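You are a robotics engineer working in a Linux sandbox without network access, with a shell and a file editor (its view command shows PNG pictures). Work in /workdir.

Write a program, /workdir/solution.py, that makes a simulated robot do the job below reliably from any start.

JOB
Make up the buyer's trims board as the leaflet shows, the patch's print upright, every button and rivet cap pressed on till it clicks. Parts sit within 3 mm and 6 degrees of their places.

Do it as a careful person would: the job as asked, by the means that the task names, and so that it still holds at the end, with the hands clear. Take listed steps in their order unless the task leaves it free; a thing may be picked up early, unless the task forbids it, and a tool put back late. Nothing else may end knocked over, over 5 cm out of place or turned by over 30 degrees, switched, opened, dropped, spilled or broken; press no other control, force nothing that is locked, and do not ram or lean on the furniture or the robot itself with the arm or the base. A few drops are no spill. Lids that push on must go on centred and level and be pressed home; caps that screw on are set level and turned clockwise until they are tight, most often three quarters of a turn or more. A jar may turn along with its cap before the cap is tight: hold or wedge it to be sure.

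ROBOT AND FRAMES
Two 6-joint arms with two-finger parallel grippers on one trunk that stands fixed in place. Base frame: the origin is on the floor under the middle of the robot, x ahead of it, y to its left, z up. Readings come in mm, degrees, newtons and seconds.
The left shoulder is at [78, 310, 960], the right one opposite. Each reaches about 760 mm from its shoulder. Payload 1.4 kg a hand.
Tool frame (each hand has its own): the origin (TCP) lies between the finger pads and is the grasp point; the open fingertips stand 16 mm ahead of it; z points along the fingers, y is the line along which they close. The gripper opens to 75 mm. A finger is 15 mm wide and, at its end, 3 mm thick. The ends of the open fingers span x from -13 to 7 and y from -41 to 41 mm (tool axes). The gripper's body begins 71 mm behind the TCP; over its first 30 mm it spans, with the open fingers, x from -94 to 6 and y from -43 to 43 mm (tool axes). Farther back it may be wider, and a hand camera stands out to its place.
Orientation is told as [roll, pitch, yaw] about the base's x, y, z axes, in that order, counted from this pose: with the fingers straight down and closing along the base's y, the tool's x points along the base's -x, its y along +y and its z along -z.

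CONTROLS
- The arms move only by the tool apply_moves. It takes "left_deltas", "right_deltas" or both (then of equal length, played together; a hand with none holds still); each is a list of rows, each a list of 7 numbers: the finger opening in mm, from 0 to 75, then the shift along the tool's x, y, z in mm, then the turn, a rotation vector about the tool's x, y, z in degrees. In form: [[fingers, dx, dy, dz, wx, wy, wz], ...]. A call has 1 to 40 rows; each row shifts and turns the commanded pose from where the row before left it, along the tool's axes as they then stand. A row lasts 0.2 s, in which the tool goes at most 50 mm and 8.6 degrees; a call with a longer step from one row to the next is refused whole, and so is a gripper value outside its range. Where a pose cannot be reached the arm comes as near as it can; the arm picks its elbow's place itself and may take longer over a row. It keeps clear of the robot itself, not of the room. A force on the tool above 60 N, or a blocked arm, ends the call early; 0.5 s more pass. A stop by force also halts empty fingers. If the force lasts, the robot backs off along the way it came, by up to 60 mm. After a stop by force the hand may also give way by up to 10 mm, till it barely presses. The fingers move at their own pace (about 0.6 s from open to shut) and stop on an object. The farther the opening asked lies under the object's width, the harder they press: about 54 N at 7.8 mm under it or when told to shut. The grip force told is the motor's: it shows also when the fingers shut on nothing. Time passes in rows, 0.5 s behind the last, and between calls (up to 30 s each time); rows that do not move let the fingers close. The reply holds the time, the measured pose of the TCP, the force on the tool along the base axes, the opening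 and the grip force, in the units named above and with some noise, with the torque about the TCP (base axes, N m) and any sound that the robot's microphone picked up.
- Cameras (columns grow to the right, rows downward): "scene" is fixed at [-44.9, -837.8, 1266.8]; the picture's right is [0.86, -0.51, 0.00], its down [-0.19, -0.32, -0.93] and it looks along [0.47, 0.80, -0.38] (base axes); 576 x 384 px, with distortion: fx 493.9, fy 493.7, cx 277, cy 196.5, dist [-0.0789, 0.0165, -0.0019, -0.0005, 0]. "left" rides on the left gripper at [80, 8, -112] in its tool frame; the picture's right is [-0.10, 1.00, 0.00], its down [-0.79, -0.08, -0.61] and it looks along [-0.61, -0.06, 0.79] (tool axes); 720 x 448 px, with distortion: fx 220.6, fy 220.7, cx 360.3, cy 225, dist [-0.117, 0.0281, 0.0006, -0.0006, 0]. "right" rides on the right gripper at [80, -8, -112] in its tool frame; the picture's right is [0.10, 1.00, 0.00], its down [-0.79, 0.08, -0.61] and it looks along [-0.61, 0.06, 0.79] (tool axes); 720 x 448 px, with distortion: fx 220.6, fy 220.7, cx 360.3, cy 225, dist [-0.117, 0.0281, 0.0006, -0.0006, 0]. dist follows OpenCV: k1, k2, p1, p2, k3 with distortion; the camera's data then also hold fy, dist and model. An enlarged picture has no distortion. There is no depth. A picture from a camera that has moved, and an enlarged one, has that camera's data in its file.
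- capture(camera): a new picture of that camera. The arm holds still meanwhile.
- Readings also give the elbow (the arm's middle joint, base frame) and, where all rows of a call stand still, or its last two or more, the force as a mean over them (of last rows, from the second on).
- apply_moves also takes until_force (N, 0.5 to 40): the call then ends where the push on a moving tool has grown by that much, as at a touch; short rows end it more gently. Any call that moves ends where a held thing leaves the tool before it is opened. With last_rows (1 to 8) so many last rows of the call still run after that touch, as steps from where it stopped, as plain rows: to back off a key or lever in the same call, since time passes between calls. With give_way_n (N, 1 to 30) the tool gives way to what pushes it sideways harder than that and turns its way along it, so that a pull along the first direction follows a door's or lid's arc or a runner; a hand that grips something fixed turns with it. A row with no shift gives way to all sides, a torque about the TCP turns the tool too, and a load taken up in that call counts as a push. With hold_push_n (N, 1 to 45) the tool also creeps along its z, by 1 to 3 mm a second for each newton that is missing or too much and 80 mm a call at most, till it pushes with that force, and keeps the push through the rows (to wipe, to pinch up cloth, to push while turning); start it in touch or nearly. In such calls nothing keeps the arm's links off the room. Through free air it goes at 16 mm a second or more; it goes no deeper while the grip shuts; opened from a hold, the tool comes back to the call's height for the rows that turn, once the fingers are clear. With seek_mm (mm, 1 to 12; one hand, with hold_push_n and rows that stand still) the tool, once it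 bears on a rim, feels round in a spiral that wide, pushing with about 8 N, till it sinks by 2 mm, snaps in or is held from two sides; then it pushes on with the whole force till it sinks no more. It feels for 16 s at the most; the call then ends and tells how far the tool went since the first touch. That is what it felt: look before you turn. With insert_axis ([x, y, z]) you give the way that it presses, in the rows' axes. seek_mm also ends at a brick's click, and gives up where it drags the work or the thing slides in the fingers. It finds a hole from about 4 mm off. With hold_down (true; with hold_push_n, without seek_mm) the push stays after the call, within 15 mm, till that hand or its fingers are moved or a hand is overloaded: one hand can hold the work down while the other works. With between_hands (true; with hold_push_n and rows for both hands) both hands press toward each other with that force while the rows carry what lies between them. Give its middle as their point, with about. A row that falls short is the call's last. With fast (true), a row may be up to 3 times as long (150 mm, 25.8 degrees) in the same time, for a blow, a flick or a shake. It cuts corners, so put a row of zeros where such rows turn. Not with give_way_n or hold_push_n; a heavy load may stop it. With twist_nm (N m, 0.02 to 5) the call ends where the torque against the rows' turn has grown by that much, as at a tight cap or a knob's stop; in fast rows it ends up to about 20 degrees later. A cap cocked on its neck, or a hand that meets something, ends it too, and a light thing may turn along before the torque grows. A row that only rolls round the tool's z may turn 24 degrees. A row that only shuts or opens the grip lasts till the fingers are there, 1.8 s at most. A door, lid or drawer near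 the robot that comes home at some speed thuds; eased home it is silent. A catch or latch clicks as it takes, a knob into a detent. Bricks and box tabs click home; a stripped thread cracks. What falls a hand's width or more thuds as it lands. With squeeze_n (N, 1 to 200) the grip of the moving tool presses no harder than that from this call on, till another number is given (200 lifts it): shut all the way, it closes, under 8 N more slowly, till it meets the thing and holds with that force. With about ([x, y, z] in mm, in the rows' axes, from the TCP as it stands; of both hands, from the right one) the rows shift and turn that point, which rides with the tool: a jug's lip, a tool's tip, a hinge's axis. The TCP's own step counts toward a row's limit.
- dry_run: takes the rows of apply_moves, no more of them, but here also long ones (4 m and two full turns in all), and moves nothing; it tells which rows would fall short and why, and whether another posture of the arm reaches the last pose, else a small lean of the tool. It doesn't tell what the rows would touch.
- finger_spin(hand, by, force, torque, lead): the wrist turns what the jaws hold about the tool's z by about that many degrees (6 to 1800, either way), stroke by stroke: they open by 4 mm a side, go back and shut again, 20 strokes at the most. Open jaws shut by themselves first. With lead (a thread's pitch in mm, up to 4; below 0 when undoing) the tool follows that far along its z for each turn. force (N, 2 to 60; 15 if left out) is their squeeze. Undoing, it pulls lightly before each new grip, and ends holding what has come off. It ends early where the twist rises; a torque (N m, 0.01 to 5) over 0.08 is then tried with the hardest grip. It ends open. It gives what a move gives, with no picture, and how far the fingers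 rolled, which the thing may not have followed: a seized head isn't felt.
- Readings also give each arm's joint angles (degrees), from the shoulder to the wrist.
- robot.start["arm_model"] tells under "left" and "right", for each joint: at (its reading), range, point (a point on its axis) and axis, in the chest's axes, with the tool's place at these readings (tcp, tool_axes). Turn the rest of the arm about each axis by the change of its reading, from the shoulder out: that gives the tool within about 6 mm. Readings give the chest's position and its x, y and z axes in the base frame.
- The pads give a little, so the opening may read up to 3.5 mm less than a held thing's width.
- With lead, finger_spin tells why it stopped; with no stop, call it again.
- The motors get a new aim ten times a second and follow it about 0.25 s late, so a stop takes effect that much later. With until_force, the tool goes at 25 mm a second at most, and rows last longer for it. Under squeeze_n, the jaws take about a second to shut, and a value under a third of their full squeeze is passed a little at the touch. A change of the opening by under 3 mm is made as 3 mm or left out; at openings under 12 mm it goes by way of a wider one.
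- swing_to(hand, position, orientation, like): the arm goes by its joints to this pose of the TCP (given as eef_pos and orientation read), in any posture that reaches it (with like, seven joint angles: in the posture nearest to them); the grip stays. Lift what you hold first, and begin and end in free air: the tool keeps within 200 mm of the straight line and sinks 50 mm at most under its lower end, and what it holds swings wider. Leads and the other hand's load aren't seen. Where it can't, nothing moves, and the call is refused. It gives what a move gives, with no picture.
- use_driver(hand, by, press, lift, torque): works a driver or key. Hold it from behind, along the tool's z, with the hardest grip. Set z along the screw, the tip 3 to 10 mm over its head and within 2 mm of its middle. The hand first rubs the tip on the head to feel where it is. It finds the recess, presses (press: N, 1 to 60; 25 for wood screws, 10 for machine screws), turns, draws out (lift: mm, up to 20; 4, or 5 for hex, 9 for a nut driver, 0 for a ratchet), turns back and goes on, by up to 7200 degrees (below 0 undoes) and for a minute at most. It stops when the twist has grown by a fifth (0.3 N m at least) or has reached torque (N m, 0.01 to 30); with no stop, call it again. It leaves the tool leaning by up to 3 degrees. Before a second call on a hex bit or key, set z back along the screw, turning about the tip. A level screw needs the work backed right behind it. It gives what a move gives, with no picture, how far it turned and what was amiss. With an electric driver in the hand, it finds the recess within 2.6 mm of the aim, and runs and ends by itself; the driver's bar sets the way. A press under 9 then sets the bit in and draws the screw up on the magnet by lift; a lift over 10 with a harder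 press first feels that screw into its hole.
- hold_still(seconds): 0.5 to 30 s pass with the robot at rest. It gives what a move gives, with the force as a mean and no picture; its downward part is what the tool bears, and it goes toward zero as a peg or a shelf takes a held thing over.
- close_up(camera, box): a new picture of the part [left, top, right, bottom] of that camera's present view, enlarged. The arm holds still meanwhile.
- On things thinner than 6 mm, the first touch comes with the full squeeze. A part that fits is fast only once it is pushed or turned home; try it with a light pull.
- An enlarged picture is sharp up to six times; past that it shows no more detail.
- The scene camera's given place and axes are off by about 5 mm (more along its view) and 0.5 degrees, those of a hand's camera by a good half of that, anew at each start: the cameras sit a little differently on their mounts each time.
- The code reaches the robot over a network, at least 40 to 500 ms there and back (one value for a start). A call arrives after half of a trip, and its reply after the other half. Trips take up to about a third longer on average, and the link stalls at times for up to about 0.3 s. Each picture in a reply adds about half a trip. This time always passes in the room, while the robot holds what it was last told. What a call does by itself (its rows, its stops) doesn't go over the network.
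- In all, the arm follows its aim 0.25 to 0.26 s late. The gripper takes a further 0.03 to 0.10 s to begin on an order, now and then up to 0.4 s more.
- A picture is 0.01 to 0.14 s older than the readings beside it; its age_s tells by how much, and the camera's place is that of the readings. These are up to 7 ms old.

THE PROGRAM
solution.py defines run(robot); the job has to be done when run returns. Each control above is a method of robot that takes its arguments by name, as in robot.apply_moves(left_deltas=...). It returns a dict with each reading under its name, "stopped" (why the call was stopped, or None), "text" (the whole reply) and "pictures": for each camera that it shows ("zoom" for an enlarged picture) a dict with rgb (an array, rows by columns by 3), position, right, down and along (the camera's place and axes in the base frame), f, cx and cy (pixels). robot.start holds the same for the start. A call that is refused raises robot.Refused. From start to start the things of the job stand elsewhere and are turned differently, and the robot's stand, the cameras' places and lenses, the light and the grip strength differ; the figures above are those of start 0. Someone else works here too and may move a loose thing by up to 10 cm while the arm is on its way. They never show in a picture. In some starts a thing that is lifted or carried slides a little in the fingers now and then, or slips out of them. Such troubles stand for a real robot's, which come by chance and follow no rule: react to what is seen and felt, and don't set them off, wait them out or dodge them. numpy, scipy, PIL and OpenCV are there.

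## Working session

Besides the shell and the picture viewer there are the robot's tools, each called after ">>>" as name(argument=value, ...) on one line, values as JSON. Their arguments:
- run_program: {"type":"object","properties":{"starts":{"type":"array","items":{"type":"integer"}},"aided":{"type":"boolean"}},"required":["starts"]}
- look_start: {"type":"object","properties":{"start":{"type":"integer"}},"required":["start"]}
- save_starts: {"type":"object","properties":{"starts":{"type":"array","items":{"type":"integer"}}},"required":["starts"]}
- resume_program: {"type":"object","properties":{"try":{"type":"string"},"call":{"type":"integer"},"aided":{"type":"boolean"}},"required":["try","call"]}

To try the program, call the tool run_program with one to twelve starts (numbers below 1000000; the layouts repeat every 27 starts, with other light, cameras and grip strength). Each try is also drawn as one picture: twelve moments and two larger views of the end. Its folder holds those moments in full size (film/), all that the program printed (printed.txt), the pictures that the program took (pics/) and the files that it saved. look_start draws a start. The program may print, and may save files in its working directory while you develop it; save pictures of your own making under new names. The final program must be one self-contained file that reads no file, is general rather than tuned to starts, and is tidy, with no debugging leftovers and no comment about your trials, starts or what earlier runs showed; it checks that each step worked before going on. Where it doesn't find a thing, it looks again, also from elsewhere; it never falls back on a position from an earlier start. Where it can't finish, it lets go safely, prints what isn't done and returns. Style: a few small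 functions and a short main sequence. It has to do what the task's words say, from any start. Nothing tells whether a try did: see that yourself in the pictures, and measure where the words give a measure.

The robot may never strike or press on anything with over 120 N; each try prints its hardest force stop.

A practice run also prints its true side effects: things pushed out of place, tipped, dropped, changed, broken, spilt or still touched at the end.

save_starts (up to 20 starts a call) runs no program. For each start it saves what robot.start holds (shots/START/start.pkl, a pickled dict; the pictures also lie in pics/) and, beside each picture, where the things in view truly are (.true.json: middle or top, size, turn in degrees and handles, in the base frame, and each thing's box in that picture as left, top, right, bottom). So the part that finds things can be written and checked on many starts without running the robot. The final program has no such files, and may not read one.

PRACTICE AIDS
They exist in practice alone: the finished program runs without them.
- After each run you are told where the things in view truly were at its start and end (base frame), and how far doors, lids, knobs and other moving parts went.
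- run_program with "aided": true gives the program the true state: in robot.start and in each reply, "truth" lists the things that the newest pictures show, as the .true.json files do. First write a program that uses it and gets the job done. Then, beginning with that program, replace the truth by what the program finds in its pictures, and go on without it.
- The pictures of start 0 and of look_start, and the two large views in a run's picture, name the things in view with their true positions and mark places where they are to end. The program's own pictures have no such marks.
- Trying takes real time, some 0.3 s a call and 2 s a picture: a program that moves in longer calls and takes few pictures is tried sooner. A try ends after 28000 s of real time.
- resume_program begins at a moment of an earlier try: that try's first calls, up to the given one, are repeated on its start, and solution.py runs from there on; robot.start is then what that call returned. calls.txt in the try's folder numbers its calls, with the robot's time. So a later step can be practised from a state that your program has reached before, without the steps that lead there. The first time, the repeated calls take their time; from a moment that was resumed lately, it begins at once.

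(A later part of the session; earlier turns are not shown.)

```bash
cd /workdir && cat src/d_arm.py src/e_handle.py
```

```text
# ---------------------------------------------------------------- the arms

LINKS = np.array([20, 264, 252.2, 74, 0, 0])
JOINT_AXES = np.eye(3)[[2, 1, 1, 1, 2, 0]]
JOINT_RANGES = np.array([(-145, 145), (-175, 27), (0, 170), (-70, 101), (-85, 85), (-117, 117)]).T
JOINT_STIFFNESS = np.array([80, 80, 80, 10, 10, 10]) * 1000 * np.radians(1) ** 2
FINGERS_DOWN = np.diag([-1.0, 1, -1])
WRIST_TO_TOOL = pose((166.3, 0, -44), axes=turn((0, 90, 0)))
TIP = np.array([6.0, 0, 15.5])
OPEN = 75.0


def line(start, end, step):
    way = inverse(start) @ end
    count = int(max(length(way[:3, 3]) / step, length(turn_of(way)) / 8) + 0.999)
    return [start @ part_of(way, k / count) for k in range(1, count + 1)]


def hand_axes(yaw, tilt):
    """The tool's axes with the fingers leaning forward and closing along a level line."""
    return turn(UP * yaw) @ turn((0, -tilt, 0)) @ FINGERS_DOWN


def camera_pose(picture):
    axes = Rotation.from_matrix(np.transpose([picture[key] for key in ("right", "down", "along")]))
    return pose(picture["position"], axes=axes.as_matrix())


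class Arm:
    """One arm with its camera. `read` is the tool's pose by the motors, `tool` the same set level by the camera."""

    def __init__(self, robot, side):
        self.robot, self.side = robot, side
        self.base = np.add(robot.start["chest position"], (60, 300 if side == "left" else -300, 0))
        self.lens = robot.start["pictures"][side]
        self.clicked = False
        self.note(robot.start)
        self.mount = self.told_mount = inverse(self.read) @ camera_pose(self.lens)
        self.aim, self.lean, self.opening = self.read, np.eye(4), OPEN
        self.trail = np.zeros(6)
        self.load = self.held = None

    @property
    def tool(self):
        return self.read @ self.lean

    def listen(self, reply):
        self.clicked |= any(word in reply["text"].partition("heard")[2] for word in ("snap", "click"))
        return reply

    def note(self, reply):
        angles = Rotation.from_euler("xyz", reply[self.side + "_orientation"], degrees=True)
        self.read = pose(reply[self.side + "_eef_pos"], axes=angles.as_matrix() @ FINGERS_DOWN)
        self.width, self.force = reply[self.side + "_grip_width"], np.array(reply[self.side + "_contact_force"])
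        self.listen(reply)
        if reply["stopped"]:
            self.aim = self.read
            raise Trouble(f"the {self.side} arm {reply['stopped']}")

    def pose_at(self, joints):
        frame = pose(self.base)
        for angle, axis, link in zip(joints, JOINT_AXES, LINKS):
            frame = frame @ pose(axes=turn(axis * angle)) @ pose((link, 0, 0))
        return frame @ WRIST_TO_TOOL

    def joints_for(self, tool):
        """Joint angles for one or many tool poses, and the arm's stretch from shoulder to wrist."""
        wrist = tool @ inverse(WRIST_TO_TOOL)
        x, y, z = (wrist[..., :3, 3] - self.base).T
        swivel = np.arctan2(y, x)
        relative = Rotation.from_rotvec(np.multiply.outer(-swivel, UP)) * Rotation.from_matrix(wrist[..., :3, :3])
        pitch, wag, roll = relative.as_euler("YZX").T
        out, down = np.hypot(x, y) - LINKS[0] - LINKS[3] * np.cos(pitch), -z - LINKS[3] * np.sin(pitch)
        stretch, (upper, fore) = np.hypot(out, down), LINKS[1:3]
        elbow = np.arccos(np.clip((stretch ** 2 - upper ** 2 - fore ** 2) / (2 * upper * fore), -1, 0.98))
        shoulder = np.arctan2(down, out) - np.arctan2(fore * np.sin(elbow), upper + fore * np.cos(elbow))
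        return np.degrees([swivel, shoulder, elbow, pitch - shoulder - elbow, wag, roll]), stretch

    def leeway(self, tool):
        """About how many mm the poses lie inside the arm's range."""
        (_, shoulder, elbow, wrist, _, roll), stretch = self.joints_for(tool)
        return np.min([508 - stretch, 3 * (26 - shoulder), 3 * (150 - elbow), 3 * (99 - wrist), 3 * (113 - abs(roll))], 0)

    def bearing(self, aim, force):
        """The command under which the soft joints exert this force at the given pose."""
        joints = self.joints_for(aim)[0]
        slopes = np.array([(self.pose_at(joints + step) - self.pose_at(joints - step))[:3, 3] for step in np.eye(6) / 2])
        return self.pose_at(joints + slopes @ force / JOINT_STIFFNESS)

    def follow(self, aims, rest=1):
        """Plays the commanded poses, one a row, as far as the joints allow."""
        rows = []
        for aim in aims + [aims[-1] if aims else self.aim] * rest:
            aim = self.pose_at(self.joints_for(aim)[0].clip(*JOINT_RANGES))
            step = inverse(self.aim) @ aim
            rows.append(np.r_[self.opening, step[:3, 3], turn_of(step)].tolist())
            self.aim = aim
        for first in range(0, len(rows), 40):
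            self.note(self.robot.apply_moves(**{self.side + "_deltas": rows[first:first + 40]}))

    def rise(self, height):
        free = shifted(self.aim, UP * min(height, 15))
        self.follow(line(self.aim, free, 3) + line(free, shifted(self.aim, UP * height), 12))

    def grip(self, opening, squeeze=200):
        self.opening = float(opening)
        rows = [[self.opening, 0, 0, 0, 0, 0, 0]] * 3
        self.note(self.robot.apply_moves(**{self.side + "_deltas": rows}, squeeze_n=squeeze))

    def travel(self, tool):
        aim = tool @ inverse(self.lean)
        angles = Rotation.from_matrix(aim[:3, :3] @ FINGERS_DOWN).as_euler("xyz", degrees=True)
        try:
            reply = self.robot.swing_to(hand=self.side, position=aim[:3, 3].tolist(), orientation=angles.tolist())
        except self.robot.Refused as refusal:
            raise Trouble(f"the {self.side} arm found no way: {refusal}")
        self.aim = aim
        self.note(reply)
        self.follow([])

    def come_down(self, tool, height=12.0):
        """Reaches the pose with every joint turning the same way each time, so that friction repeats."""
        aim = self.pose_at(self.joints_for(tool @ inverse(self.lean))[0] + self.trail)
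        above = shifted(aim, UP * height)
        if self.leeway(np.array([aim, above])).min() < -4:
            raise Trouble(f"the {self.side} arm cannot reach there")
        joints = self.joints_for(above)[0]
        ways = np.where(self.joints_for(aim)[0] - joints < -0.02, -1, 1)
        wound = self.pose_at(joints - 1.5 * ways)
        clear = shifted(self.aim, UP * max(above[2, 3] - self.aim[2, 3], 0))
        self.follow(line(self.aim, clear, 8) + line(clear, wound, 15) + [wound] * 2
                    + [self.pose_at(joints - part * ways) for part in (1, 0.5, 0)] + line(above, aim, 2), 2)

    def learn_trail(self, share):
        """Notes how far the joints have come to rest behind their command."""
        self.trail += share * (self.joints_for(self.aim)[0] - self.joints_for(self.read)[0] - self.trail)

    def look(self, points):
        """An enlarged view of the points, with the gripper masked out."""
        lens = self.lens
        size = np.array(lens["rgb"].shape[1::-1])
        matrix = np.array([[lens["f"], 0, lens["cx"]], [0, lens.get("fy", lens["f"]), lens["cy"]], [0, 0, 1]])
        local = carry(inverse(self.tool @ self.mount), points)
        rays = at_height(np.clip(local[:, :2] / np.maximum(local[:, 2:], 1), -2, 2), 1)
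        pixels = cv2.projectPoints(rays, np.zeros(3), np.zeros(3), matrix, lens.get("dist"))[0][:, 0].clip(0, size)
        half = np.maximum(np.ptp(pixels, axis=0) / 2, size / 12)
        middle = ((pixels.min(0) + pixels.max(0)) / 2).clip(half, size - half)
        box = np.r_[middle - half, middle + half].round().astype(int).tolist()
        picture = self.listen(self.robot.close_up(camera=self.side, box=box))["pictures"]["zoom"]
        self.read = camera_pose(picture) @ inverse(self.told_mount)
        return View(picture, self.tool @ self.mount).without(carry(self.tool, piece) for piece in self.gripper())

    def gripper(self):
        """Convex pieces that enclose the fingers and the gripper's body, in the tool's frame."""
        sections = [(16, -5, 2.5), (-3, -21, 6), (-45, -60, 32), (-75, -95, 45)]
        pieces = [[(x, y, z) for x in (8, -95) for y in (-70, 70) for z in (-68, -130)]]
        for side in (-1, 1):
            rings = [[(x, side * (self.width / 2 + y), z) for x in (7, back) for y in (0, thick)]
                     for z, back, thick in sections]
            pieces += [low + high for low, high in zip(rings, rings[1:])]
        return pieces

    def level(self, frame):
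        """Takes the thing's plane as level, corrects `tool` for it and returns the thing's corrected pose."""
        pivot = pose(self.tool[:3, 3])
        correction = pivot @ pose(axes=turn(np.degrees(np.cross(frame[:3, 2], UP)))) @ inverse(pivot)
        self.lean = inverse(self.read) @ correction @ self.tool
        return correction @ frame

    def calibrate(self):
        """Finds where the camera truly sits from the open fingertips, seen against changing backgrounds."""
        tips = [TIP + (0, side * (self.width / 2 + 2.15), 0) for side in (-1, 1)]
        brightest = [0, 0]
        for count, tilt in enumerate((2, 9, 16, 23, 30, 5, 12), 1):
            self.travel(pose(self.base + (230, 0, 20), axes=hand_axes(0, tilt)))
            planes = []
            for k, tip in enumerate(tips):
                view = self.look(carry(self.tool, [tip]))
                view.rgb = brightest[k] = np.maximum(view.rgb, brightest[k])
                view.camera = self.mount
                ray = fingertip(view, tip, tip * (0, 1.02, -0.5))
                planes.append(np.eye(3) - np.outer(ray, ray))
            offsets = np.concatenate([plane @ (tip - self.mount[:3, 3]) for plane, tip in zip(planes, tips)])
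            error, miss = np.linalg.lstsq(np.vstack(planes), offsets, rcond=None)[:2]
            if count >= 3 and miss[0] < 0.15 and length(error) < 18:
                self.mount = shifted(self.mount, error)
                return
        raise Trouble(f"the {self.side} fingertips were not found")


# ---------------------------------------------------------------- finding, taking and setting down

PAD = np.array([3.0, 0, 12.5])
FINGER_END = np.array([(7.0, 0, 16), (-4, 0, 16)])
LIFT = 70.0


def surroundings(shape, frame, margin):
    outline = shape.outline + unit(shape.outline) * margin * 1.4
    return carry(frame, np.vstack([at_height(outline, z) for z in (0, shape.height)]))


def glance(arm, shape, frame, margin):
    view = arm.look(surroundings(shape, frame, margin + 3))
    if arm.load and arm.load is not shape:
        return view.without([surroundings(arm.load, arm.tool @ arm.held, 1)])
    return view


def candidates(arm, shape, guess, reach, twist):
    """Places where the thing may lie, each with a view that shows it well."""
    view = glance(arm, shape, guess, reach)
    if reach <= max(shape.width / 4, 10):
        yield guess, view
    for frame in search(view, shape, guess, max(reach, 8), twist, 4):
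        yield frame, view if reach < shape.width else glance(arm, shape, frame, 15)


def locate(arm, shape, guess, reach, twist=8, covers=()):
    """The thing's pose, looked for within reach of the guess and turned from it by twist at most."""
    slack = (10, 10, 10, 0.01, 0.01, 0.01) if shape.round else (30, 30, 30, 4, 4, 20)
    best, best_quality = None, 0.6
    for frame, view in candidates(arm, shape, guess, reach, twist):
        frame, quality = best_fit(view, shape, frame, min(reach, shape.width / 4, 12), slack, covers)
        if twist >= 90:
            frame, quality = best_fit(view, shape, right_way_round(view, shape, frame), 3, slack, covers)
        if quality > best_quality:
            best, best_quality = frame, quality
        if quality > 0.75:
            break
    if best is None:
        raise Trouble(f"the {shape.name} is not where it was expected")
    return best


def facing(arm, shape, frame):
    """A round thing counts as turned the way that the arm points."""
    x, y = (frame[:3, 3] - arm.base)[:2]
    return pose(frame[:3, 3], np.degrees(np.arctan2(y, x))) if shape.round else frame


def grip_on(shape, yaw, tilt):
    """The tool's pose in the frame of the thing that it grips."""
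    axes = hand_axes(yaw, tilt)
    return pose(shape.grip_point - axes @ PAD, axes=axes)


def overhang(grip):
    """How far the fingertips reach below the thing that they grip."""
    return max(-carry(grip, FINGER_END)[:, 2].min(), 0)


def home_in(arm, wanted, look, tolerance, points=(TIP,), height=12.0):
    """Comes down on the wanted pose, which look() sees anew each time, till the tool's points miss it by little."""
    for count in range(8):
        if length((wanted - arm.tool)[:2, 3]) > 20 and count:
            arm.rise(LIFT - 15)
            arm.travel(shifted(wanted, UP * (LIFT - 15)))
            wanted = look()
        arm.come_down(wanted, height)
        wanted = look()
        miss = length((carry(inverse(wanted) @ arm.tool, points) - points) / tolerance).max()
        say('  miss', (carry(inverse(wanted) @ arm.tool, points) - points)[0], round(miss, 2))
        arm.learn_trail(1.0 if miss > 2 else 0.6)
        if miss < 1 + count / 5:
            return wanted
    raise Trouble(f"the {arm.side} hand does not come to rest where it should")


def check_load(arm):
    """Measures anew how the load sits in the fingers."""
    shape, frame = arm.load, arm.tool @ arm.held
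    slack = (3, 3, 3, shape.tilt_slack, shape.tilt_slack, 0.01 if shape.round else 5)
    frame, quality = best_fit(glance(arm, shape, frame, 6), shape, frame, 3, slack)
    say(f'  held q{quality:.2f}', (inverse(arm.held) @ inverse(arm.tool) @ frame)[:3, 3], round(slope_of(frame), 1), arm.width)
    if quality < 0.5 or arm.width < shape.width - 7:
        raise Trouble(f"the {shape.name} does not sit well in the fingers")
    arm.held = inverse(arm.tool) @ frame


def close_on(arm, shape, frame, grip, look):
    """Grips the thing, over which the hand already hovers. look(frame) sees its pose anew."""
    def wanted(height):
        nonlocal frame
        frame = facing(arm, shape, look(frame))
        return shifted(frame @ grip, UP * height)

    clear = shape.height - shape.grip_point[2] + 9
    tips = [PAD + (0, side * shape.width / 2, 0) for side in (-1, 1)]
    arm.grip(min(shape.width + 16, OPEN))
    above = home_in(arm, shifted(facing(arm, shape, frame) @ grip, UP * clear), lambda: wanted(clear), 3, tips)
    home_in(arm, shifted(above, -UP * clear), lambda: wanted(0), (1.8, 2.2, 1.2), tips, clear + 10)
    before = arm.read
    arm.rise(3)
    if shape.shut_to:
        arm.grip(shape.shut_to + 4, shape.squeeze)
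    arm.grip(shape.shut_to, shape.squeeze)
    say('  gripped', (arm.read - before)[:3, 3], arm.width)
    return frame


def take(arm, shape, frame, grip):
    frame = close_on(arm, shape, frame, grip, lambda guess: locate(arm, shape, guess, 8))
    place = carry(inverse(arm.tool), frame[:3, 3])
    arm.load, arm.held = shape, pose(place * (1, 0, 1), axes=grip[:3, :3].T)
    arm.rise(LIFT)


def lower_onto(arm, seat, look, peg):
    """Lowers the load till its holes are over the pegs of the seat, whose pose look() sees anew.

    The camera judges distance worst, so further tries aim a little nearer and farther.
    """
    def above(seat):
        return shifted(facing(arm, shape, seat), UP * (peg + 2.5) + ahead * nudge) @ inverse(arm.held)

    shape, ahead = arm.load, unit(np.cross(arm.tool[:3, 1], UP))
    check_load(arm)
    for nudge in (0, 0, 1.2, -1.2):
        wanted = home_in(arm, above(seat), lambda: above(look()), (0.9, 0.9, 2), carry(arm.held, shape.holes))
        sink = peg + 3 - overhang(inverse(arm.held))
        arm.come_down(shifted(wanted, -UP * sink), sink + 12)
        seat = look()
        check_load(arm)
        miss = carry(inverse(seat) @ arm.tool @ arm.held, shape.holes) - shape.holes
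        say('  lowered', miss[sorted({0, len(miss) - 1})].ravel(), arm.force[2], arm.clicked or '')
        if arm.clicked or miss[:, 2].max() < peg - 1.8 and length(miss[:, :2]).max() < 2.2:
            return
    raise Trouble(f"the {shape.name} does not go over its pins")


def push_home(arm, forces):
    """Presses straight down where the hand rests, harder and harder till a click is heard."""
    rest = arm.aim
    for force in forces:
        if not arm.clicked:
            arm.follow(line(arm.aim, arm.bearing(rest, -UP * force), 4), 2)
            say('  push', force, arm.force, arm.read[:3, 3])
    if arm.aim is not rest:
        arm.follow(line(arm.aim, rest, 6))


def touch_down(arm, tool):
    """Lowers the hand, from a little above the pose, till it bears on something."""
    arm.come_down(shifted(tool, UP * 18))
    free_lag = (arm.read - arm.aim)[2, 3]
    for _ in range(14):
        arm.follow(line(arm.aim, shifted(arm.aim, -UP * 4), 2))
        if (arm.read - arm.aim)[2, 3] > free_lag + 4:
            return


def let_go(arm):
    width, arm.load = max(arm.width, arm.load.width), None
    arm.grip(width + 3)
    arm.grip(min(width + 10, OPEN))
    arm.rise(45)
```

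```bash
cd /workdir && cat src/f_job.py; cat dbg.py ed.py sm.py v.py t9.py mk.sh
```

```text
# ---------------------------------------------------------------- the bench

TILTS = np.arange(0, 41, 5)
OUT_OF_REACH = 1000.0
DETOUR = 25.0
CARD_HEIGHT = 11.5
CELL = 5.0


class Part:
    """A thing to mount. It lies at `slot` in the frame of `stand` and belongs at `seat` on the board."""

    def __init__(self, shape, stand, slot, seat, peg, colour=None):
        self.shape, self.stand, self.slot, self.seat, self.peg = shape, stand, pose(slot), pose(seat), peg
        self.tone = shape.tone if colour is None else tone(colour)
        self.clicks = seat[2] > 0
        self.loose = self.seated = self.done = False


def leaflet():
    """The parts in the order in which they go on."""
    samples = [(POCKET, (62, -36), (22, -24)), (PATCH, (62, 53), (55, 55)), (ZIP, (-19, 0), (-40, 6)), (FLY, (-83, 0), (-94, 6))]
    buttons = zip((GOLD, SILVER, BLACK, RED), (25, -75, 75, -25), (60, 24, -12, -48))
    caps = zip([(-75, -5), (-25, -5), (25, -5), (75, -5), (-25, 50), (25, 50)],
               [(-40, 73), (-40, -61), (26.5, 55), (83.5, 55), (3, -6), (41, -6)])
    spools = [(-75, -6, (170, 115, 30)), (75, -54, (35, 60, 100))]
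    return ([Part(shape, REST, (*slot, 17), (*seat, 0), 9.6) for shape, slot, seat in samples]
            + [Part(shape, TRAY, (x, -60, 17), (-94, y, 4), 5.6) for shape, x, y in buttons]
            + [Part(CAP, TRAY, (*slot, 17), (*seat, 4), 5.6) for slot, seat in caps]
            + [Part(SPOOL, TRAY, (x, 50, 9), (92, y, 0), 27, colour) for x, y, colour in spools])


class Bench:
    """The arms, the parts, and where the board and the two trays were last seen."""

    def __init__(self, robot):
        self.arms = [Arm(robot, "left"), Arm(robot, "right")]
        self.parts, self.places, self.busy = leaflet(), {}, None
        self.slid = {BOARD: np.zeros(3), REST: np.zeros(3)}

    def engage(self, arm):
        """Makes this the working arm and draws the other one back."""
        if self.busy not in (None, arm):
            outward = np.sign(self.busy.base[1])
            self.busy.travel(pose(self.busy.base + (190, outward * 160, 40), axes=hand_axes(outward * 40, 10)))
        self.busy = arm
        return arm

    def overlook(self, place, choice=0):
        """Brings a camera high over the place, at one of several viewpoints, and returns its arm."""
        arms = sorted(self.arms, key=lambda arm: (not arm.load, length((place - arm.base)[:2])))
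        arm = self.engage(arms[0])
        ahead, aside, height = [(210, 0, 50), (280, 90, 20), (260, -90, 0)][choice]
        viewpoint = arm.base + (ahead, np.clip(place[1] + aside - arm.base[1], -300, 300), height)
        x, y = (place - viewpoint)[:2]
        if arm.opening < OPEN and not arm.load:
            arm.grip(OPEN)
        arm.travel(pose(viewpoint, axes=hand_axes(np.degrees(np.arctan2(y, max(x, 0) + 150)), 12)))
        return arm

    def seek(self, shape, guess, reach, twist):
        """Looks for the thing from one viewpoint after the other."""
        for choice in range(3):
            arm = self.overlook(guess[:3, 3], choice)
            try:
                return locate(arm, shape, guess, reach, twist)
            except Trouble:
                continue
        raise Trouble(f"the {shape.name} is not to be seen")

    def see(self, stand, reach=8):
        """The stand's pose in a new picture from the working arm, which is levelled by it."""
        covers = [surroundings(part.shape, part.slot, 1) for part in self.parts if part.stand is stand]
        try:
            frame = locate(self.busy, stand, self.places[stand], reach, 8 + reach / 5, covers)
            self.places[stand] = self.busy.level(frame)
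        except Trouble:
            if reach > 100:
                raise
            return self.see(stand, 130 if reach > 8 else 35)
        return self.places[stand]

    def survey(self):
        """Finds the board, then the sample rest to its left and the rivet tray to its right."""
        ahead = pose(np.mean([arm.base for arm in self.arms], axis=0) + (400, 10, -210))
        self.places[BOARD] = self.seek(BOARD, ahead, 320, 90)
        beside = pose(self.see(BOARD)[:3, 3] - UP * CARD_HEIGHT, -90)
        for stand, side in ((REST, 1), (TRAY, -1)):
            self.places[stand] = self.seek(stand, shifted(beside, (0, side * 290, 0)), 220, 60)
            self.see(stand)
        say('survey', [(self.places[s][:3, 3].round(), round(yaw_of(self.places[s]))) for s in self.places])
        self.sort_colours()

    def sort_colours(self):
        """Tells by their colours which button and which spool waits where on the tray."""
        tray = self.places[TRAY]
        view = glance(self.busy, TRAY, tray, 10)
        towards = unit(carry(inverse(tray), view.camera[:3, 3]) * (1, 1, 0))
        for shapes, patch in (((GOLD, SILVER, BLACK, RED), at_height(circle(5.5, 12), 10)),
                              ((SPOOL,), [towards * 12 + UP * z for z in range(8, 24)])):
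            group = [part for part in self.parts if part.shape in shapes]
            seen = [(part.slot, tone(view.colours(view.project(carry(tray @ part.slot, patch))[None]).mean((0, 1))))
                    for part in group]
            say('tones', np.array([t for _, t in seen]).ravel())
            best = min(itertools.permutations(seen), key=lambda order: sum(
                length((shade - part.tone) / (1, 0.15, 0.15)) ** 2 for part, (_, shade) in zip(group, order)))
            for part, (slot, _) in zip(group, best):
                if part.slot is not slot: say('SWAPPED', part.shape.name)
                part.slot = slot

    def bare_table(self, stand):
        """Points on the table round the stand, seen from above, and at which of them nothing stands."""
        arm = self.overlook(self.places[stand][:3, 3])
        frame = self.see(stand, 35)
        steps = np.arange(-400, 401, CELL)
        points = at_height(np.stack(np.meshgrid(steps, steps), -1), -CARD_HEIGHT * (stand is BOARD)) + frame[:3, 3]
        view = glance(arm, stand, frame, 300)
        pixels = view.project(points)
        tones, shown = cv2.medianBlur(tone(view.colours(pixels)), 3), view.shows(pixels)
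        gap = (abs(carry(inverse(frame), points)[..., :2]) - stand.outline.max(0)).max(-1)
        table = np.median(tones[shown & (gap > 20) & (gap < 90)], axis=0)
        bare = shown & (likeness(tones, table, (0.6, 0.03, 0.035)) > 0.5)
        _dump('bare', rgb=view.colours(pixels).astype(np.uint8), bare=bare, gap=gap)
        return points, bare, gap

    def efforts(self, shape, frame):
        """For each arm and each way to grip the thing at this pose, how awkward that is."""
        rows = []
        for arm in self.arms:
            tools = facing(arm, shape, levelled(frame)) @ grips(shape)
            room = np.minimum(arm.leeway(tools) - 8, arm.leeway(shifted(tools, UP * LIFT)))
            strain = np.tile((abs(TILTS - 8) / 12) ** 3, len(shape.grip_yaws)) + (25 / (room.clip(0) + 4)) ** 2
            rows.append(np.where(room > 0, strain, OUT_OF_REACH))
        return np.array(rows)

    def ends(self, part, places):
        return [self.efforts(part.shape, frame) for frame in (places[part.stand] @ part.slot, places[BOARD] @ part.seat)]

    def work_left(self, places):
        """How awkward the parts that are still to be mounted are, with the stands at these places."""
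        pairs = [self.ends(part, places) for part in self.parts if not part.done]
        return sum(min((start + end).min(), start.min() + end.min() + DETOUR) for start, end in pairs)

    def easiest(self, shape, efforts):
        arm, way = np.unravel_index(efforts.argmin(), efforts.shape)
        say('  grip', self.arms[arm].side, 'yaw', shape.grip_yaws[way // len(TILTS)], 'tilt', TILTS[way % len(TILTS)], round(efforts.min(), 1))
        if efforts.min() >= OUT_OF_REACH:
            raise Trouble("neither arm reaches there")
        return self.engage(self.arms[arm]), grips(shape)[way]

    def handle(self, stand):
        """What the stand is slid by: the board's middle pin, or the block on which the pocket lay."""
        pocket = self.parts[0]
        if stand is BOARD:
            return CAPPED_PIN if pocket.stand is BOARD and pocket.done else PIN
        return None if pocket.stand is REST else BLOCK

    def slide_efforts(self, stand, way):
        return sum(self.efforts(self.handle(stand), shifted(self.places[stand], part * way)) for part in (0, 1))

    def free_ways(self, stand, margin):
        """The shifts by which an arm can slide the stand over bare table."""
        points, bare, gap = self.bare_table(stand)
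        obstacles = cv2.morphologyEx(np.float32(~bare & (gap > 22)), cv2.MORPH_OPEN, np.ones((5, 5)))
        blocked = cv2.filter2D(obstacles, -1, np.float32(gap < margin)) > 6
        middle = np.array(gap.shape) // 2
        ways = [points[tuple(cell)] - points[tuple(middle)] for cell in np.argwhere(~blocked[::4, ::4]) * 4
                if length(cell - middle) * CELL < 230 and not blocked[tuple(np.int32(np.linspace(middle, cell, 20)).T)].any()]
        return [np.zeros(3)] + [way for way in ways if self.slide_efforts(stand, way).min() < OUT_OF_REACH]

    def draw_near(self, stand):
        """Slides the stand to where the arms reach its parts, if that is worth it."""
        def work(way):
            return self.work_left({**self.places, stand: shifted(self.places[stand], way)}) + length(way) / 3

        worth = work(np.zeros(3)) - 2 * DETOUR
        if self.handle(stand) and worth > 0 and min(map(work, at_height([*circle(60, 8), *circle(140, 8)], 0))) < worth:
            say('===== work', stand.name, round(worth + 2 * DETOUR))
            self.slide(stand, min(self.free_ways(stand, 20), key=work))

    def put_back(self, stand):
        if length(self.slid[stand]) > 25:
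            say('===== put back', stand.name, self.slid[stand])
            self.slide(stand, min(self.free_ways(stand, 2), key=lambda way: length(way + self.slid[stand])))

    def slide(self, stand, way):
        """Slides the stand by its handle, as far as it follows."""
        say('  way', way)
        if not way.any():
            return
        handle = self.handle(stand)
        arm, grip = self.easiest(handle, self.slide_efforts(stand, way))
        arm.travel(shifted(levelled(self.places[stand]) @ grip, UP * LIFT))
        start = close_on(arm, handle, self.see(stand, 35), grip, lambda _: self.see(stand))[:3, 3]
        earlier = self.slid[stand]
        for step in line(arm.aim, shifted(arm.aim, way + 40 * unit(way)), 15):
            pad = carry(arm.tool, PAD)
            arm.follow(line(arm.aim, arm.bearing(step, -UP * 5), 5))
            self.places[stand] = shifted(self.places[stand], carry(arm.tool, PAD) - pad)
            slip = carry(arm.tool, PAD) - carry(self.see(stand, 35), handle.grip_point)
            moved = (self.places[stand][:3, 3] - start) * (1, 1, 0)
            self.slid[stand] = earlier + moved
            say('  slide', slip, moved, round(yaw_of(self.places[stand])), arm.force)
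            if length(slip) > 10 or moved @ unit(way) > length(way) - 3:
                break
        say('  slid', moved, slip, round(yaw_of(self.places[stand])), arm.force)
        arm.follow(line(arm.aim, arm.read, 5))
        arm.grip(handle.width + 14)
        arm.rise(LIFT)
        self.see(stand, 35)

    def free_spot(self, shape, start, end):
        """A pose on bare table that suits a grip from start and another one on to end."""
        points, bare, _ = self.bare_table(BOARD)
        room = cv2.distanceTransform(np.uint8(bare), cv2.DIST_L2, 3)[::5, ::5] * CELL - shape.radius
        spots = [(pose(place, yaw), 200 / min(space, 50) + length(place - self.places[BOARD][:3, 3]) / 50)
                 for place, space in zip(points[::5, ::5][room > 12], room[room > 12])
                 for yaw in range(0, 1 if shape.round else 360, 20)
                 if min(length((place - arm.base)[:2]) for arm in self.arms) < 480]
        best, least = None, OUT_OF_REACH
        for spot, effort in spots:
            there = self.efforts(shape, spot) * 3
            effort += (start + there).min() + (there + end).min()
            if effort < least:
                best, least = spot, effort
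        if best is None:
            raise Trouble(f"there is no room to set the {shape.name} down")
        say('spot', best[:3, 3], round(yaw_of(best)), least, len(spots))
        return best

    def fetch(self, part, arm, grip):
        """Picks the part up."""
        shape, frame = part.shape, self.places[part.stand] @ part.slot
        arm.travel(shifted(facing(arm, shape, frame) @ grip, UP * LIFT))
        arm.grip(OPEN)
        if part.loose:
            frame = locate(arm, shape, frame, 40, 25)
            grip = shifted(grip, UP * max(overhang(grip) - 0.3, 0))
        elif shape.round:
            frame = locate(arm, shape, self.see(part.stand, 35) @ part.slot, 10)
        else:
            frame = locate(arm, shape, frame, 35, 15)
        take(arm, shape, frame, grip)

    def lay_down(self, part, spot):
        """Sets the load down on the table."""
        arm = self.busy
        tool = facing(arm, part.shape, spot) @ inverse(arm.held)
        arm.travel(shifted(tool, UP * (LIFT + 10)))
        touch_down(arm, tool)
        part.stand, part.slot, part.loose = BOARD, inverse(self.places[BOARD]) @ arm.tool @ arm.held, True
        let_go(arm)
        arm.rise(40)

    def set_on(self, part):
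        """Sets the load on its seat and checks that it stays there."""
        arm = self.busy
        seat = facing(arm, part.shape, levelled(self.places[BOARD]) @ part.seat)
        arm.travel(shifted(seat @ inverse(arm.held), UP * LIFT))
        arm.clicked = False
        lower_onto(arm, self.see(BOARD, 35) @ part.seat, lambda: self.see(BOARD) @ part.seat, part.peg)
        if part.clicks:
            push_home(arm, (4, 9, 15))
        part.stand, part.slot, part.loose = BOARD, part.seat, True
        let_go(arm)
        self.check_seat(part)

    def check_seat(self, part):
        """Sees whether the part is on its pegs, and whether it is home."""
        arm, shape = self.busy, part.shape
        board = self.see(BOARD)
        part.seated = False
        part.slot = inverse(board) @ locate(arm, shape, board @ part.seat, 4)
        miss = carry(inverse(part.seat) @ part.slot, shape.holes) - shape.holes
        say('  seat', miss[sorted({0, len(miss) - 1})].ravel(), arm.clicked or '')
        part.seated = length(miss[:, :2]).max() < (3.5 if shape.round else 2.5)
        part.done = part.seated and (arm.clicked if part.clicks else miss[:, 2].max() < 2)
        arm.rise(LIFT - 45)

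    def press(self, part):
        """Presses a part that sits on its pegs home with the shut fingertips, at or beside its highest hole."""
        shape = part.shape
        heights = carry(inverse(part.seat) @ part.slot, shape.holes)[:, 2]
        hole = shape.holes[heights.argmax()]
        top = pose(carry(part.seat, hole + 15 * unit(shape.holes.mean(0) - hole) + UP * shape.height))
        arm, grip = self.easiest(CAP, self.efforts(CAP, self.places[BOARD] @ top) + (TILTS == 0))
        tool = facing(arm, CAP, self.places[BOARD] @ top) @ grip
        height = heights.max() + (4 if shape.round else 7)

        def above(board):
            return pose((board @ top)[:3, 3] + UP * height - tool[:3, :3] @ TIP, axes=tool[:3, :3])

        arm.travel(shifted(tool, UP * LIFT))
        arm.grip(0, 20)
        arm.clicked = False
        wanted = home_in(arm, above(self.see(BOARD, 35)), lambda: above(self.see(BOARD)), (1.2, 1.2, 3))
        arm.come_down(shifted(wanted, -UP * (height + 2)), height + 14)
        push_home(arm, (5, 10, 16, 24, 33, 44) if part.clicks else (4,))
        arm.rise(45)
        self.check_seat(part)

    def move(self, part):
        """Carries the part to its seat or, if no one grip serves for that, to a free spot on the way."""
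        start, end = self.ends(part, self.places)
        spot = None
        if (start + end).min() > start.min() + end.min() + DETOUR:
            spot = self.free_spot(part.shape, start, end)
            end = self.efforts(part.shape, spot) * 3
        self.fetch(part, *self.easiest(part.shape, start + end))
        if spot is None:
            self.set_on(part)
        else:
            self.lay_down(part, spot)

    def recover(self, part):
        arm = self.busy
        arm.rise(50)
        if arm.load:
            try:
                check_load(arm)
            except Trouble:
                say('  LOST')
                glance(arm, BOARD, arm.tool, 300)
                let_go(arm)
                part.given_up = True
        self.overlook(self.places[BOARD][:3, 3])
        self.see(BOARD, 35)
        glance(self.busy, BOARD, self.places[BOARD], 300)

    def mount(self, part):
        say('=====', part.shape.name, part.seat[:2, 3])
        part.given_up = False
        for _ in range(6):
            try:
                if self.busy.load:
                    self.set_on(part)
                elif part.seated:
                    self.press(part)
                else:
                    for stand in self.slid:
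                        self.draw_near(stand)
                    self.move(part)
            except Trouble as trouble:
                say('TROUBLE', trouble)
                self.recover(part)
            if part.done or part.given_up:
                return
        if self.busy.load:
            let_go(self.busy)


@functools.cache
def grips(shape):
    return np.array([grip_on(shape, yaw, tilt) for yaw in shape.grip_yaws for tilt in TILTS])


def run(robot):
    bench = Bench(robot)
    for arm in bench.arms:
        bench.engage(arm).calibrate()
    bench.survey()
    for part in bench.parts:
        bench.mount(part)
    for stand in (REST, BOARD):
        bench.put_back(stand)
    bench.engage(None)
    print("not done:", [part.shape.name for part in bench.parts if not part.done])


import pickle as _pk, time as _tm, collections as _co
np.set_printoptions(precision=2, suppress=True, linewidth=250)
_log = open("log.txt", "w")
_n = [0, 0]
def say(*a): print(f"[{_n[0]}/{_n[1]}]", *a, file=_log, flush=True)
def _dump(tag, **k): _pk.dump(k, open(f"{tag}{_n[0]:04d}.pkl", "wb"))
_fit = best_fit
def best_fit(view, shape, frame, reach, *a, **k):
    T, q = _fit(view, shape, frame, reach, *a, **k)
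    _n[0] += 1
    _dump("fit", views=[dict(png=cv2.imencode('.jpg', v.raw, [1, 97, cv2.IMWRITE_JPEG_SAMPLING_FACTOR, cv2.IMWRITE_JPEG_SAMPLING_FACTOR_444])[1], f=v.focal, c=v.middle, camera=v.camera, free=cv2.imencode('.png', np.uint8(v.free))[1]) for v in [view]],
          name=shape.name, T0=frame, T=T, q=q, reach=reach, a=a)
    return T, q
_vi = View.__init__
def _init(self, picture, camera):
    _vi(self, picture, camera); self.raw = picture["rgb"]
View.__init__ = _init
_KNOWN = ("time_s", "_eef_pos", "_orientation", "_contact_force", "_mean force", "_ft_torque", "_grip_width", "_grip_force", "_joint angles", "_elbow", "joints allow", "chest", "stops so far")
_T = _co.Counter()
class _Robot:
    def __init__(self, r): self.r, self.start, self.Refused = r, r.start, r.Refused
    def __getattr__(self, name):
        def call(**k):
            t = _tm.time(); _n[1] += 1
            reply = getattr(self.r, name)(**k); _T[name] += _tm.time() - t; _T['n_' + name] += 1
            odd = [x for x in reply.get("text", "").split("\n") if x.strip() and not any(k in x.split(":")[0] for k in _KNOWN)]
            if odd and (name == "apply_moves" or "heard" in reply["text"] or reply.get("stopped")): say("TEXT", name, " | ".join(odd)[:300])
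            return reply
        return call
_run = run
def run(robot):
    t = _tm.time()
    try: _run(_Robot(robot))
    except Exception:
        import traceback; tb = traceback.format_exc(); say(tb); print("CRASH", tb[-250:])
    finally: say("TIME", round(_tm.time() - t), {k: round(v) for k, v in _T.items()})
import glob
def rep(a,b,n=1):
    hits=[f for f in sorted(glob.glob('/workdir/src/*.py')) if a in open(f).read()]
    assert len(hits)==1,(hits,a)
    s=open(hits[0]).read();assert s.count(a)==n,(s.count(a),a)
    open(hits[0],'w').write(s.replace(a,b))
def block(start,end,b):
    hits=[f for f in sorted(glob.glob('/workdir/src/*.py')) if start in open(f).read()]
    assert len(hits)==1,(hits,start)
    s=open(hits[0]).read();assert s.count(start)==1;i=s.index(start);j=s.index(end,i+1) if end else len(s)
    open(hits[0],'w').write(s[:i]+b+s[j:])
import sys,re,glob
f=sorted(glob.glob('/workdir/runs/*'+sys.argv[1]))[-1]+'/log.txt'
pat=sys.argv[2] if len(sys.argv)>2 else None
out=[];ms=[]
for l in open(f):
    l=re.sub(r' +',' ',l.rstrip()).replace('[ ','[').replace(' ]',']')
    if re.match(r'\[\d+/\d+\] miss',l): ms.append(l.split()[-1]);continue
    if re.match(r'\[\d+/\d+\] slide \[',l): continue
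    if ms: out.append('   miss '+' '.join(ms));ms=[]
    out.append(l[:170])
txt='\n'.join(out)
secs=re.split(r'\n(?=\[\d+/\d+\] =====)',txt)
print('\n'.join(s for s in secs if not pat or re.search(pat,s)))
import pickle,glob,time
exec(''.join(open(f).read() for f in sorted(glob.glob('/workdir/src/[a-c]_*.py'))))
from mont import mont
np.set_printoptions(precision=2,suppress=True,linewidth=200)
def cam(p):
    U,_,V=np.linalg.svd(np.array([p['right'],p['down'],p['along']]).T);return pose(p['position'],axes=U@V)
def mk(p): v=View(p,cam(p));v.im=p['rgb'].copy();return v
def draw(v,shape,T,col=(255,0,255)):
    _,P,_=shape.contour(carry(inverse(T),v.camera[:3,3]))
    for u in v.project(carry(T,P)):
        if abs(u).max()<3000: cv2.circle(v.im,(int(u[0]*16),int(u[1]*16)),8,col,-1,cv2.LINE_AA,4)
def show(vs,cols=3,s=.85): mont([v.im[::-1,::-1,::-1] for v in vs],cols,'/tmp/a.png',s)
import os,sys
SH={s.name:s for s in list(globals().values()) if isinstance(s,Shape)}
def rundir(r=None):
    ds=sorted(glob.glob('/workdir/runs/*'+(str(r) if r else '')+('*' if r and '_' not in str(r) and len(str(r))==3 else '')));return ds[-1]
def loadfit(n,r=None):
    d=pickle.load(open(f'{rundir(r)}/fit{n:04d}.pkl','rb'));vs=[]
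    for x in d['views']:
        im=cv2.imdecode(x['png'],1);v=View(dict(rgb=im,f=x['f'],cx=x['c'][0],cy=x['c'][1]),x['camera']);v.free=np.float32(cv2.imdecode(x['free'],0));v.im=im;vs.append(v)
    d['views']=vs;d['shape']=SH[d['name']];return d
def crop(v,s,T,size=300,label='',fill=.6,mask=True):
    Q,P,_=s.contour(carry(inverse(T),v.camera[:3,3]));u=v.project(carry(T,np.vstack([P,Q])));uc=u.clip(0,v.im.shape[1::-1]);c=(uc.min(0)+uc.max(0))/2;sc=size*(fill if s.round else .92)/max(np.ptp(uc,axis=0).max(),20)
    M=np.array([[-sc,0,size/2+sc*c[0]],[0,-sc,size/2+sc*c[1]]]);im=cv2.warpAffine(v.im,M,(size,size),flags=cv2.INTER_CUBIC)
    if mask:
        m=cv2.warpAffine(v.free,M,(size,size))>.5;im[cv2.dilate(np.uint8(m),np.ones((2,2)))>m]=(255,255,0)
    for p in u@M[:,:2].T+M[:,2]:
        if abs(p).max()<2000: cv2.circle(im,(int(p[0]*16),int(p[1]*16)),10,(0,255,255),-1,cv2.LINE_AA,4)
    cv2.putText(im,label,(3,14),0,.5,(255,0,255),1)
    return im[:,:,::-1]
if __name__=='__main__':
    r=sys.argv[1] if sys.argv[1]!='.' else None;size=int(sys.argv[2]);out=[]
    for n in sys.argv[3:]:
        d=loadfit(int(n),r);out.append(crop(d['views'][-1],d['shape'],d['T'],size,f"{n} q{d['q']:.2f}"))
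    mont(out,min(len(out),1800//size),'/tmp/a.png')
from v import *
import v as V
out=[];_fe=V.find_edges;last=[0]
def fe(view,s,T,b,r): last[0]=b;return _fe(view,s,T,b,r)
V.find_edges=fe;_f=V.fit;B={}
def f(*a): T,q=_f(*a);B[q]=last[0];return T,q
V.fit=f
for r,n,m in (('032_start19',20,20),('031_start7',49,49),('031_start19',68,68),('031_start19',74,74),('031_start7',56,56),('033_start7',34,34),('033_start7',36,36),('033_start7',40,36),('033_start9',33,33),('033_start9',36,33),('033_start12',32,32),('033_start12',36,32)):
    d=loadfit(n,r);v=d['views'][0];e=loadfit(m,r);T0=v.camera@inverse(e['views'][0].camera)@e['T0']
    T,q=best_fit(v,POCKET,T0,3,(3,3,3,5,5,5));E=inverse(T0)@T;print(n,round(q,2),(carry(E,POCKET.holes)-POCKET.holes).ravel(),turn_of(E),B[q])
    s=copy.copy(POCKET);s.points=s.points+s.bends(s.points)@B[q]
    out.append(crop(v,s,T,450))
mont(out,4,'/tmp/a.png')
cat src/[a-f]_*.py $1 dbg.py > solution.py
```

```bash
cd /workdir && python3 t9.py; python3 sm.py 033_start9 'pocket' | head -70
```

```text
20 0.89 [-0.9   0.86 -0.85 -0.91  1.02 -0.67] [-1.55 -0.27  0.23] [ 1.16 -0.15 -0.53 -0.41 -0.14 -0.89]
49 0.56 [ 1.88  4.15 -3.89  1.87  3.34 -4.28] [-9.65  0.69 -1.17] [ 0.17 -0.95  0.9   0.49 -2.89 -2.02]
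68 0.72 [ 0.3   4.41 -3.59  0.27  4.7  -2.18] [ 0.62 -2.13  0.45] [ 2.43 -0.12  0.21 -0.31 -1.23 -0.29]
74 0.95 [ 2.17 -4.8   8.91  2.14 -6.28  8.97] [13.23 -0.35 -2.22] [-0.17  0.37 -0.1   0.12  0.05 -0.52]
56 0.98 [ 1.   -4.55  8.18  1.   -4.66  8.17] [ 0.07  0.01 -0.16] [-0.17  1.15 -1.02  0.17  0.64 -0.29]
34 1.0 [-0.04 -0.19 -0.11 -0.04 -0.25 -0.09] [-0.48 -0.04 -0.09] [ 0.    0.04  0.31  0.04  0.04 -0.27]
36 0.82 [-0.37  1.78  3.16 -0.45  1.87  0.68] [-1.37  3.73  0.19] [ 1.25  0.44 -0.72 -2.01 -0.33 -0.73]
40 0.8 [-0.47  1.83  6.95 -0.66  2.29  3.16] [2.69 5.73 0.57] [ 1.15 -0.64 -0.41  0.37 -0.24 -0.31]
33 0.7 [ 0.09  0.05  0.21  0.09 -0.26  0.44] [-4.86 -0.33 -0.49] [ 0.99 -0.36 -0.95 -0.13  0.07 -0.42]
36 0.63 [ 0.11 -0.93  4.62  0.11 -1.09  4.51] [ 3.59  0.17 -0.25] [ 1.05 -0.06 -0.6  -1.07  0.18 -0.98]
32 0.59 [-0.1   0.67 -0.4  -0.1   0.7  -0.18] [-4.63 -0.34  0.04] [ 0.11 -0.15  1.25  0.15 -0.01 -0.21]
36 0.86 [-0.15  2.51  1.98 -0.16  3.3   1.78] [-0.43  0.29  1.19] [ 1.22 -1.33 -0.51 -2.09 -1.18 -0.58]
[7/46] ===== pocket [22. -24.]
[9/50] spot [329.51 209.87 730.57] 160 10.043336182561667 1134
[9/50] grip left yaw 90 tilt 10 0.6
   miss 3.4 0.21 0.71
[13/66] gripped [-0.42 -0.06 -0.43] 53.2
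[13/79] ===== work sample rest 1054
[14/84] way [-40. 0. 0.]
[14/84] grip left yaw 90 tilt 10 0.2
   miss 1.69 0.61 0.44
[18/96] gripped [-0.56 0.61 -0.81] 31.5
[22/104] slid [-45.75 6.31 -0.] [-1. -2.13 -1.09] -92 [4.9 -0.6 5.4]
[23/108] grip left yaw -90 tilt 10 0.3
   miss 1.7 0.57 0.94
[30/122] gripped [-1.65 0.4 -0.03] 55.5
[33/127] held q0.59 [0.04 2.18 2.05] 0.4 55.5
   miss 0.59
[36/132] held q0.49 [-1.7 -10.08 -4.17] 0.5 55.5
[36/132] TROUBLE the pocket does not sit well in the fingers
[37/134] held q0.50 [-0.06 -0.74 7.72] 1.8 55.5
[40/142] held q0.45 [-0.36 -1.35 1.14] 1.4 55.5
[40/142] TROUBLE the pocket does not sit well in the fingers
[41/144] held q0.49 [-0.46 -0.59 2.2] 1.9 55.5
[41/144] LOST
[41/146] TEXT apply_moves heard: thud
```

View /tmp/a.png

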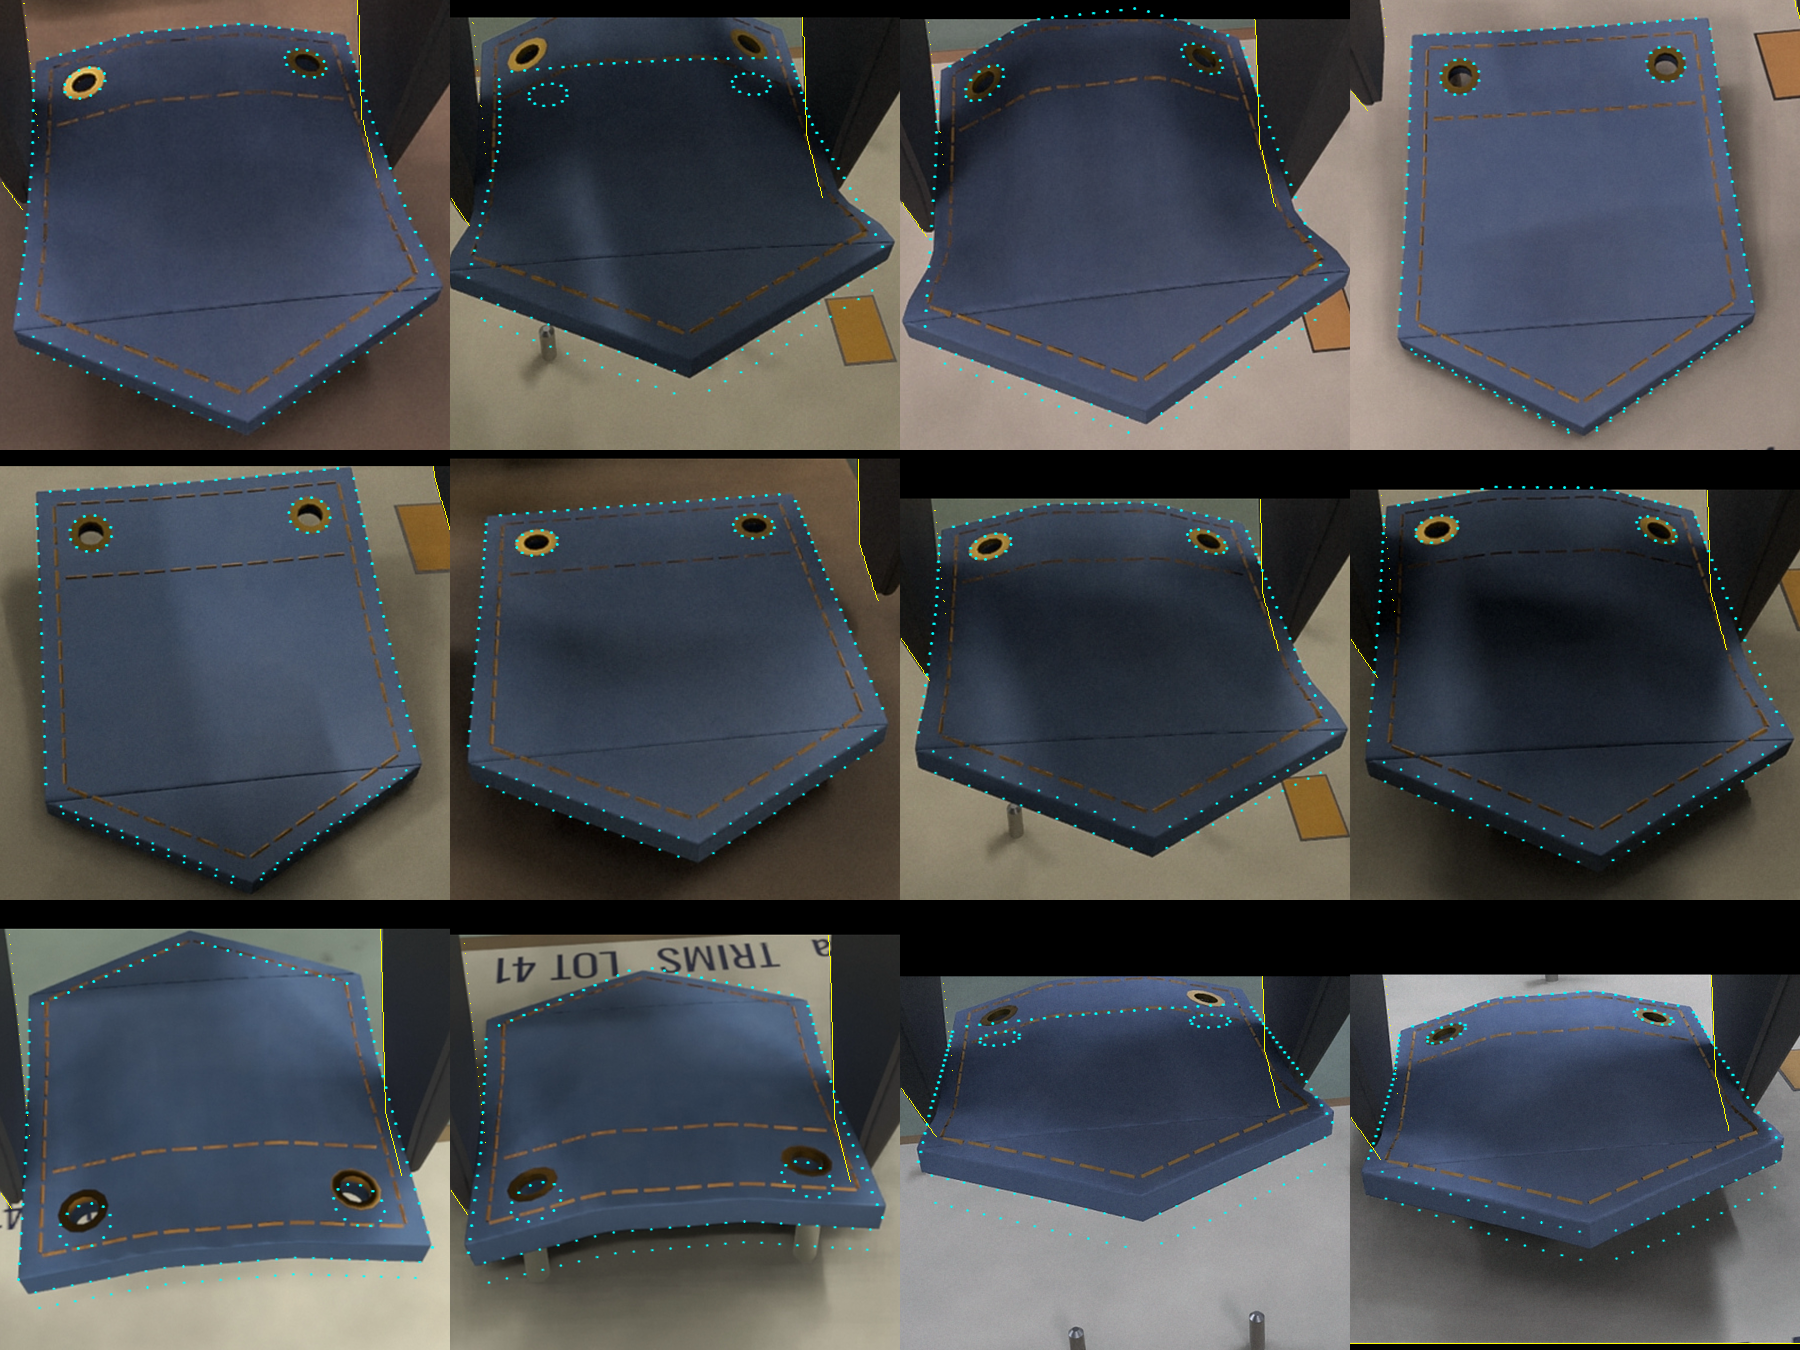

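```bash
cd /workdir && cat mainP.py; ls runs | tail -12; cat z.py w.py; df -h . | tail -1; du -sh runs
```

```text
def run(robot):
    bench = Bench(robot)
    arm = bench.engage(bench.arms[0]); arm.calibrate()
    bench.places[REST] = bench.seek(REST, pose((470, 380, 740), -90), 100, 30)
    part = bench.parts[0]
    frame = levelled(bench.see(REST)) @ part.slot
    for yaw, y, opening, steps in ((90, -27, 72, (59, 55, 52)), (90, -20, 72, (59, 55, 52)), (90, 5, 72, (59, 55)), (0, -7.5, 75, (71, 68, 65))):
        POCKET.grip_point = np.array([0, y, 2.0]); POCKET.width = 56 if yaw else 69
        grip = grip_on(POCKET, yaw, 10 if yaw else 0)
        arm.grip(75)
        arm.travel(shifted(frame @ grip, UP * LIFT))
        frame = arm.level(locate(arm, POCKET, frame, 35, 15))
        def look(height):
            nonlocal frame
            frame = arm.level(locate(arm, POCKET, frame, 8))
            return shifted(frame @ grip, UP * height)
        tips = [PAD + (0, side * 28, 0) for side in (-1, 1)]
        above = home_in(arm, shifted(frame @ grip, UP * 11), lambda: look(11), 2, tips)
        home_in(arm, shifted(above, -UP * 11), lambda: look(0), (1.2, 2.2, 1.2), tips, 21)
        for s in steps:
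            arm.grip(s, 25)
            say('grip', yaw, y, s, arm.width, robot.hold_still(seconds=0.5)['left_grip_force'])
            fit(glance(arm, POCKET, frame, 8), POCKET, frame, 1, (0.01,) * 6)
        arm.grip(POCKET.width + 2); arm.grip(75)
        arm.rise(60)
028_start7
029_start3
029_start7
030_start3
030_start7
031_start19
031_start7
032_start19
033_start12
033_start18
033_start7
033_start9
from v import *
fs=sorted(glob.glob(rundir(sys.argv[1] if sys.argv[1]!='.' else None)+'/pics/*zoom.png'))
fs=eval('fs['+sys.argv[3]+']') if len(sys.argv)>3 else fs
s=float(sys.argv[2]);mont([cv2.imread(f)[::-1,::-1] for f in fs],min(len(fs),int(2.5/s)),'/tmp/a.png',s)
from v import *
r=sys.argv[1] if sys.argv[1]!='.' else None;vs=[]
for grp in sys.argv[2:]:
    v=None
    for n in grp.split(','):
        d=loadfit(int(n),r);v=v or d['views'][0];draw(v,d['shape'],d['T0'],(255,255,0));draw(v,d['shape'],d['T']);print(n,d['name'],round(d['q'],2),d['T0'][:3,3].round(),round(yaw_of(d['T0'])),d['T'][:3,3].round(),round(yaw_of(d['T'])),round(slope_of(d['T']),1))
    v.im[cv2.dilate(v.free,np.ones((2,2)))>v.free]=(255,0,0);vs.append(v)
show(vs,min(len(vs),2),1)
/dev/vda        252G  3.3G   78G   5% /
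1.8G	runs
```

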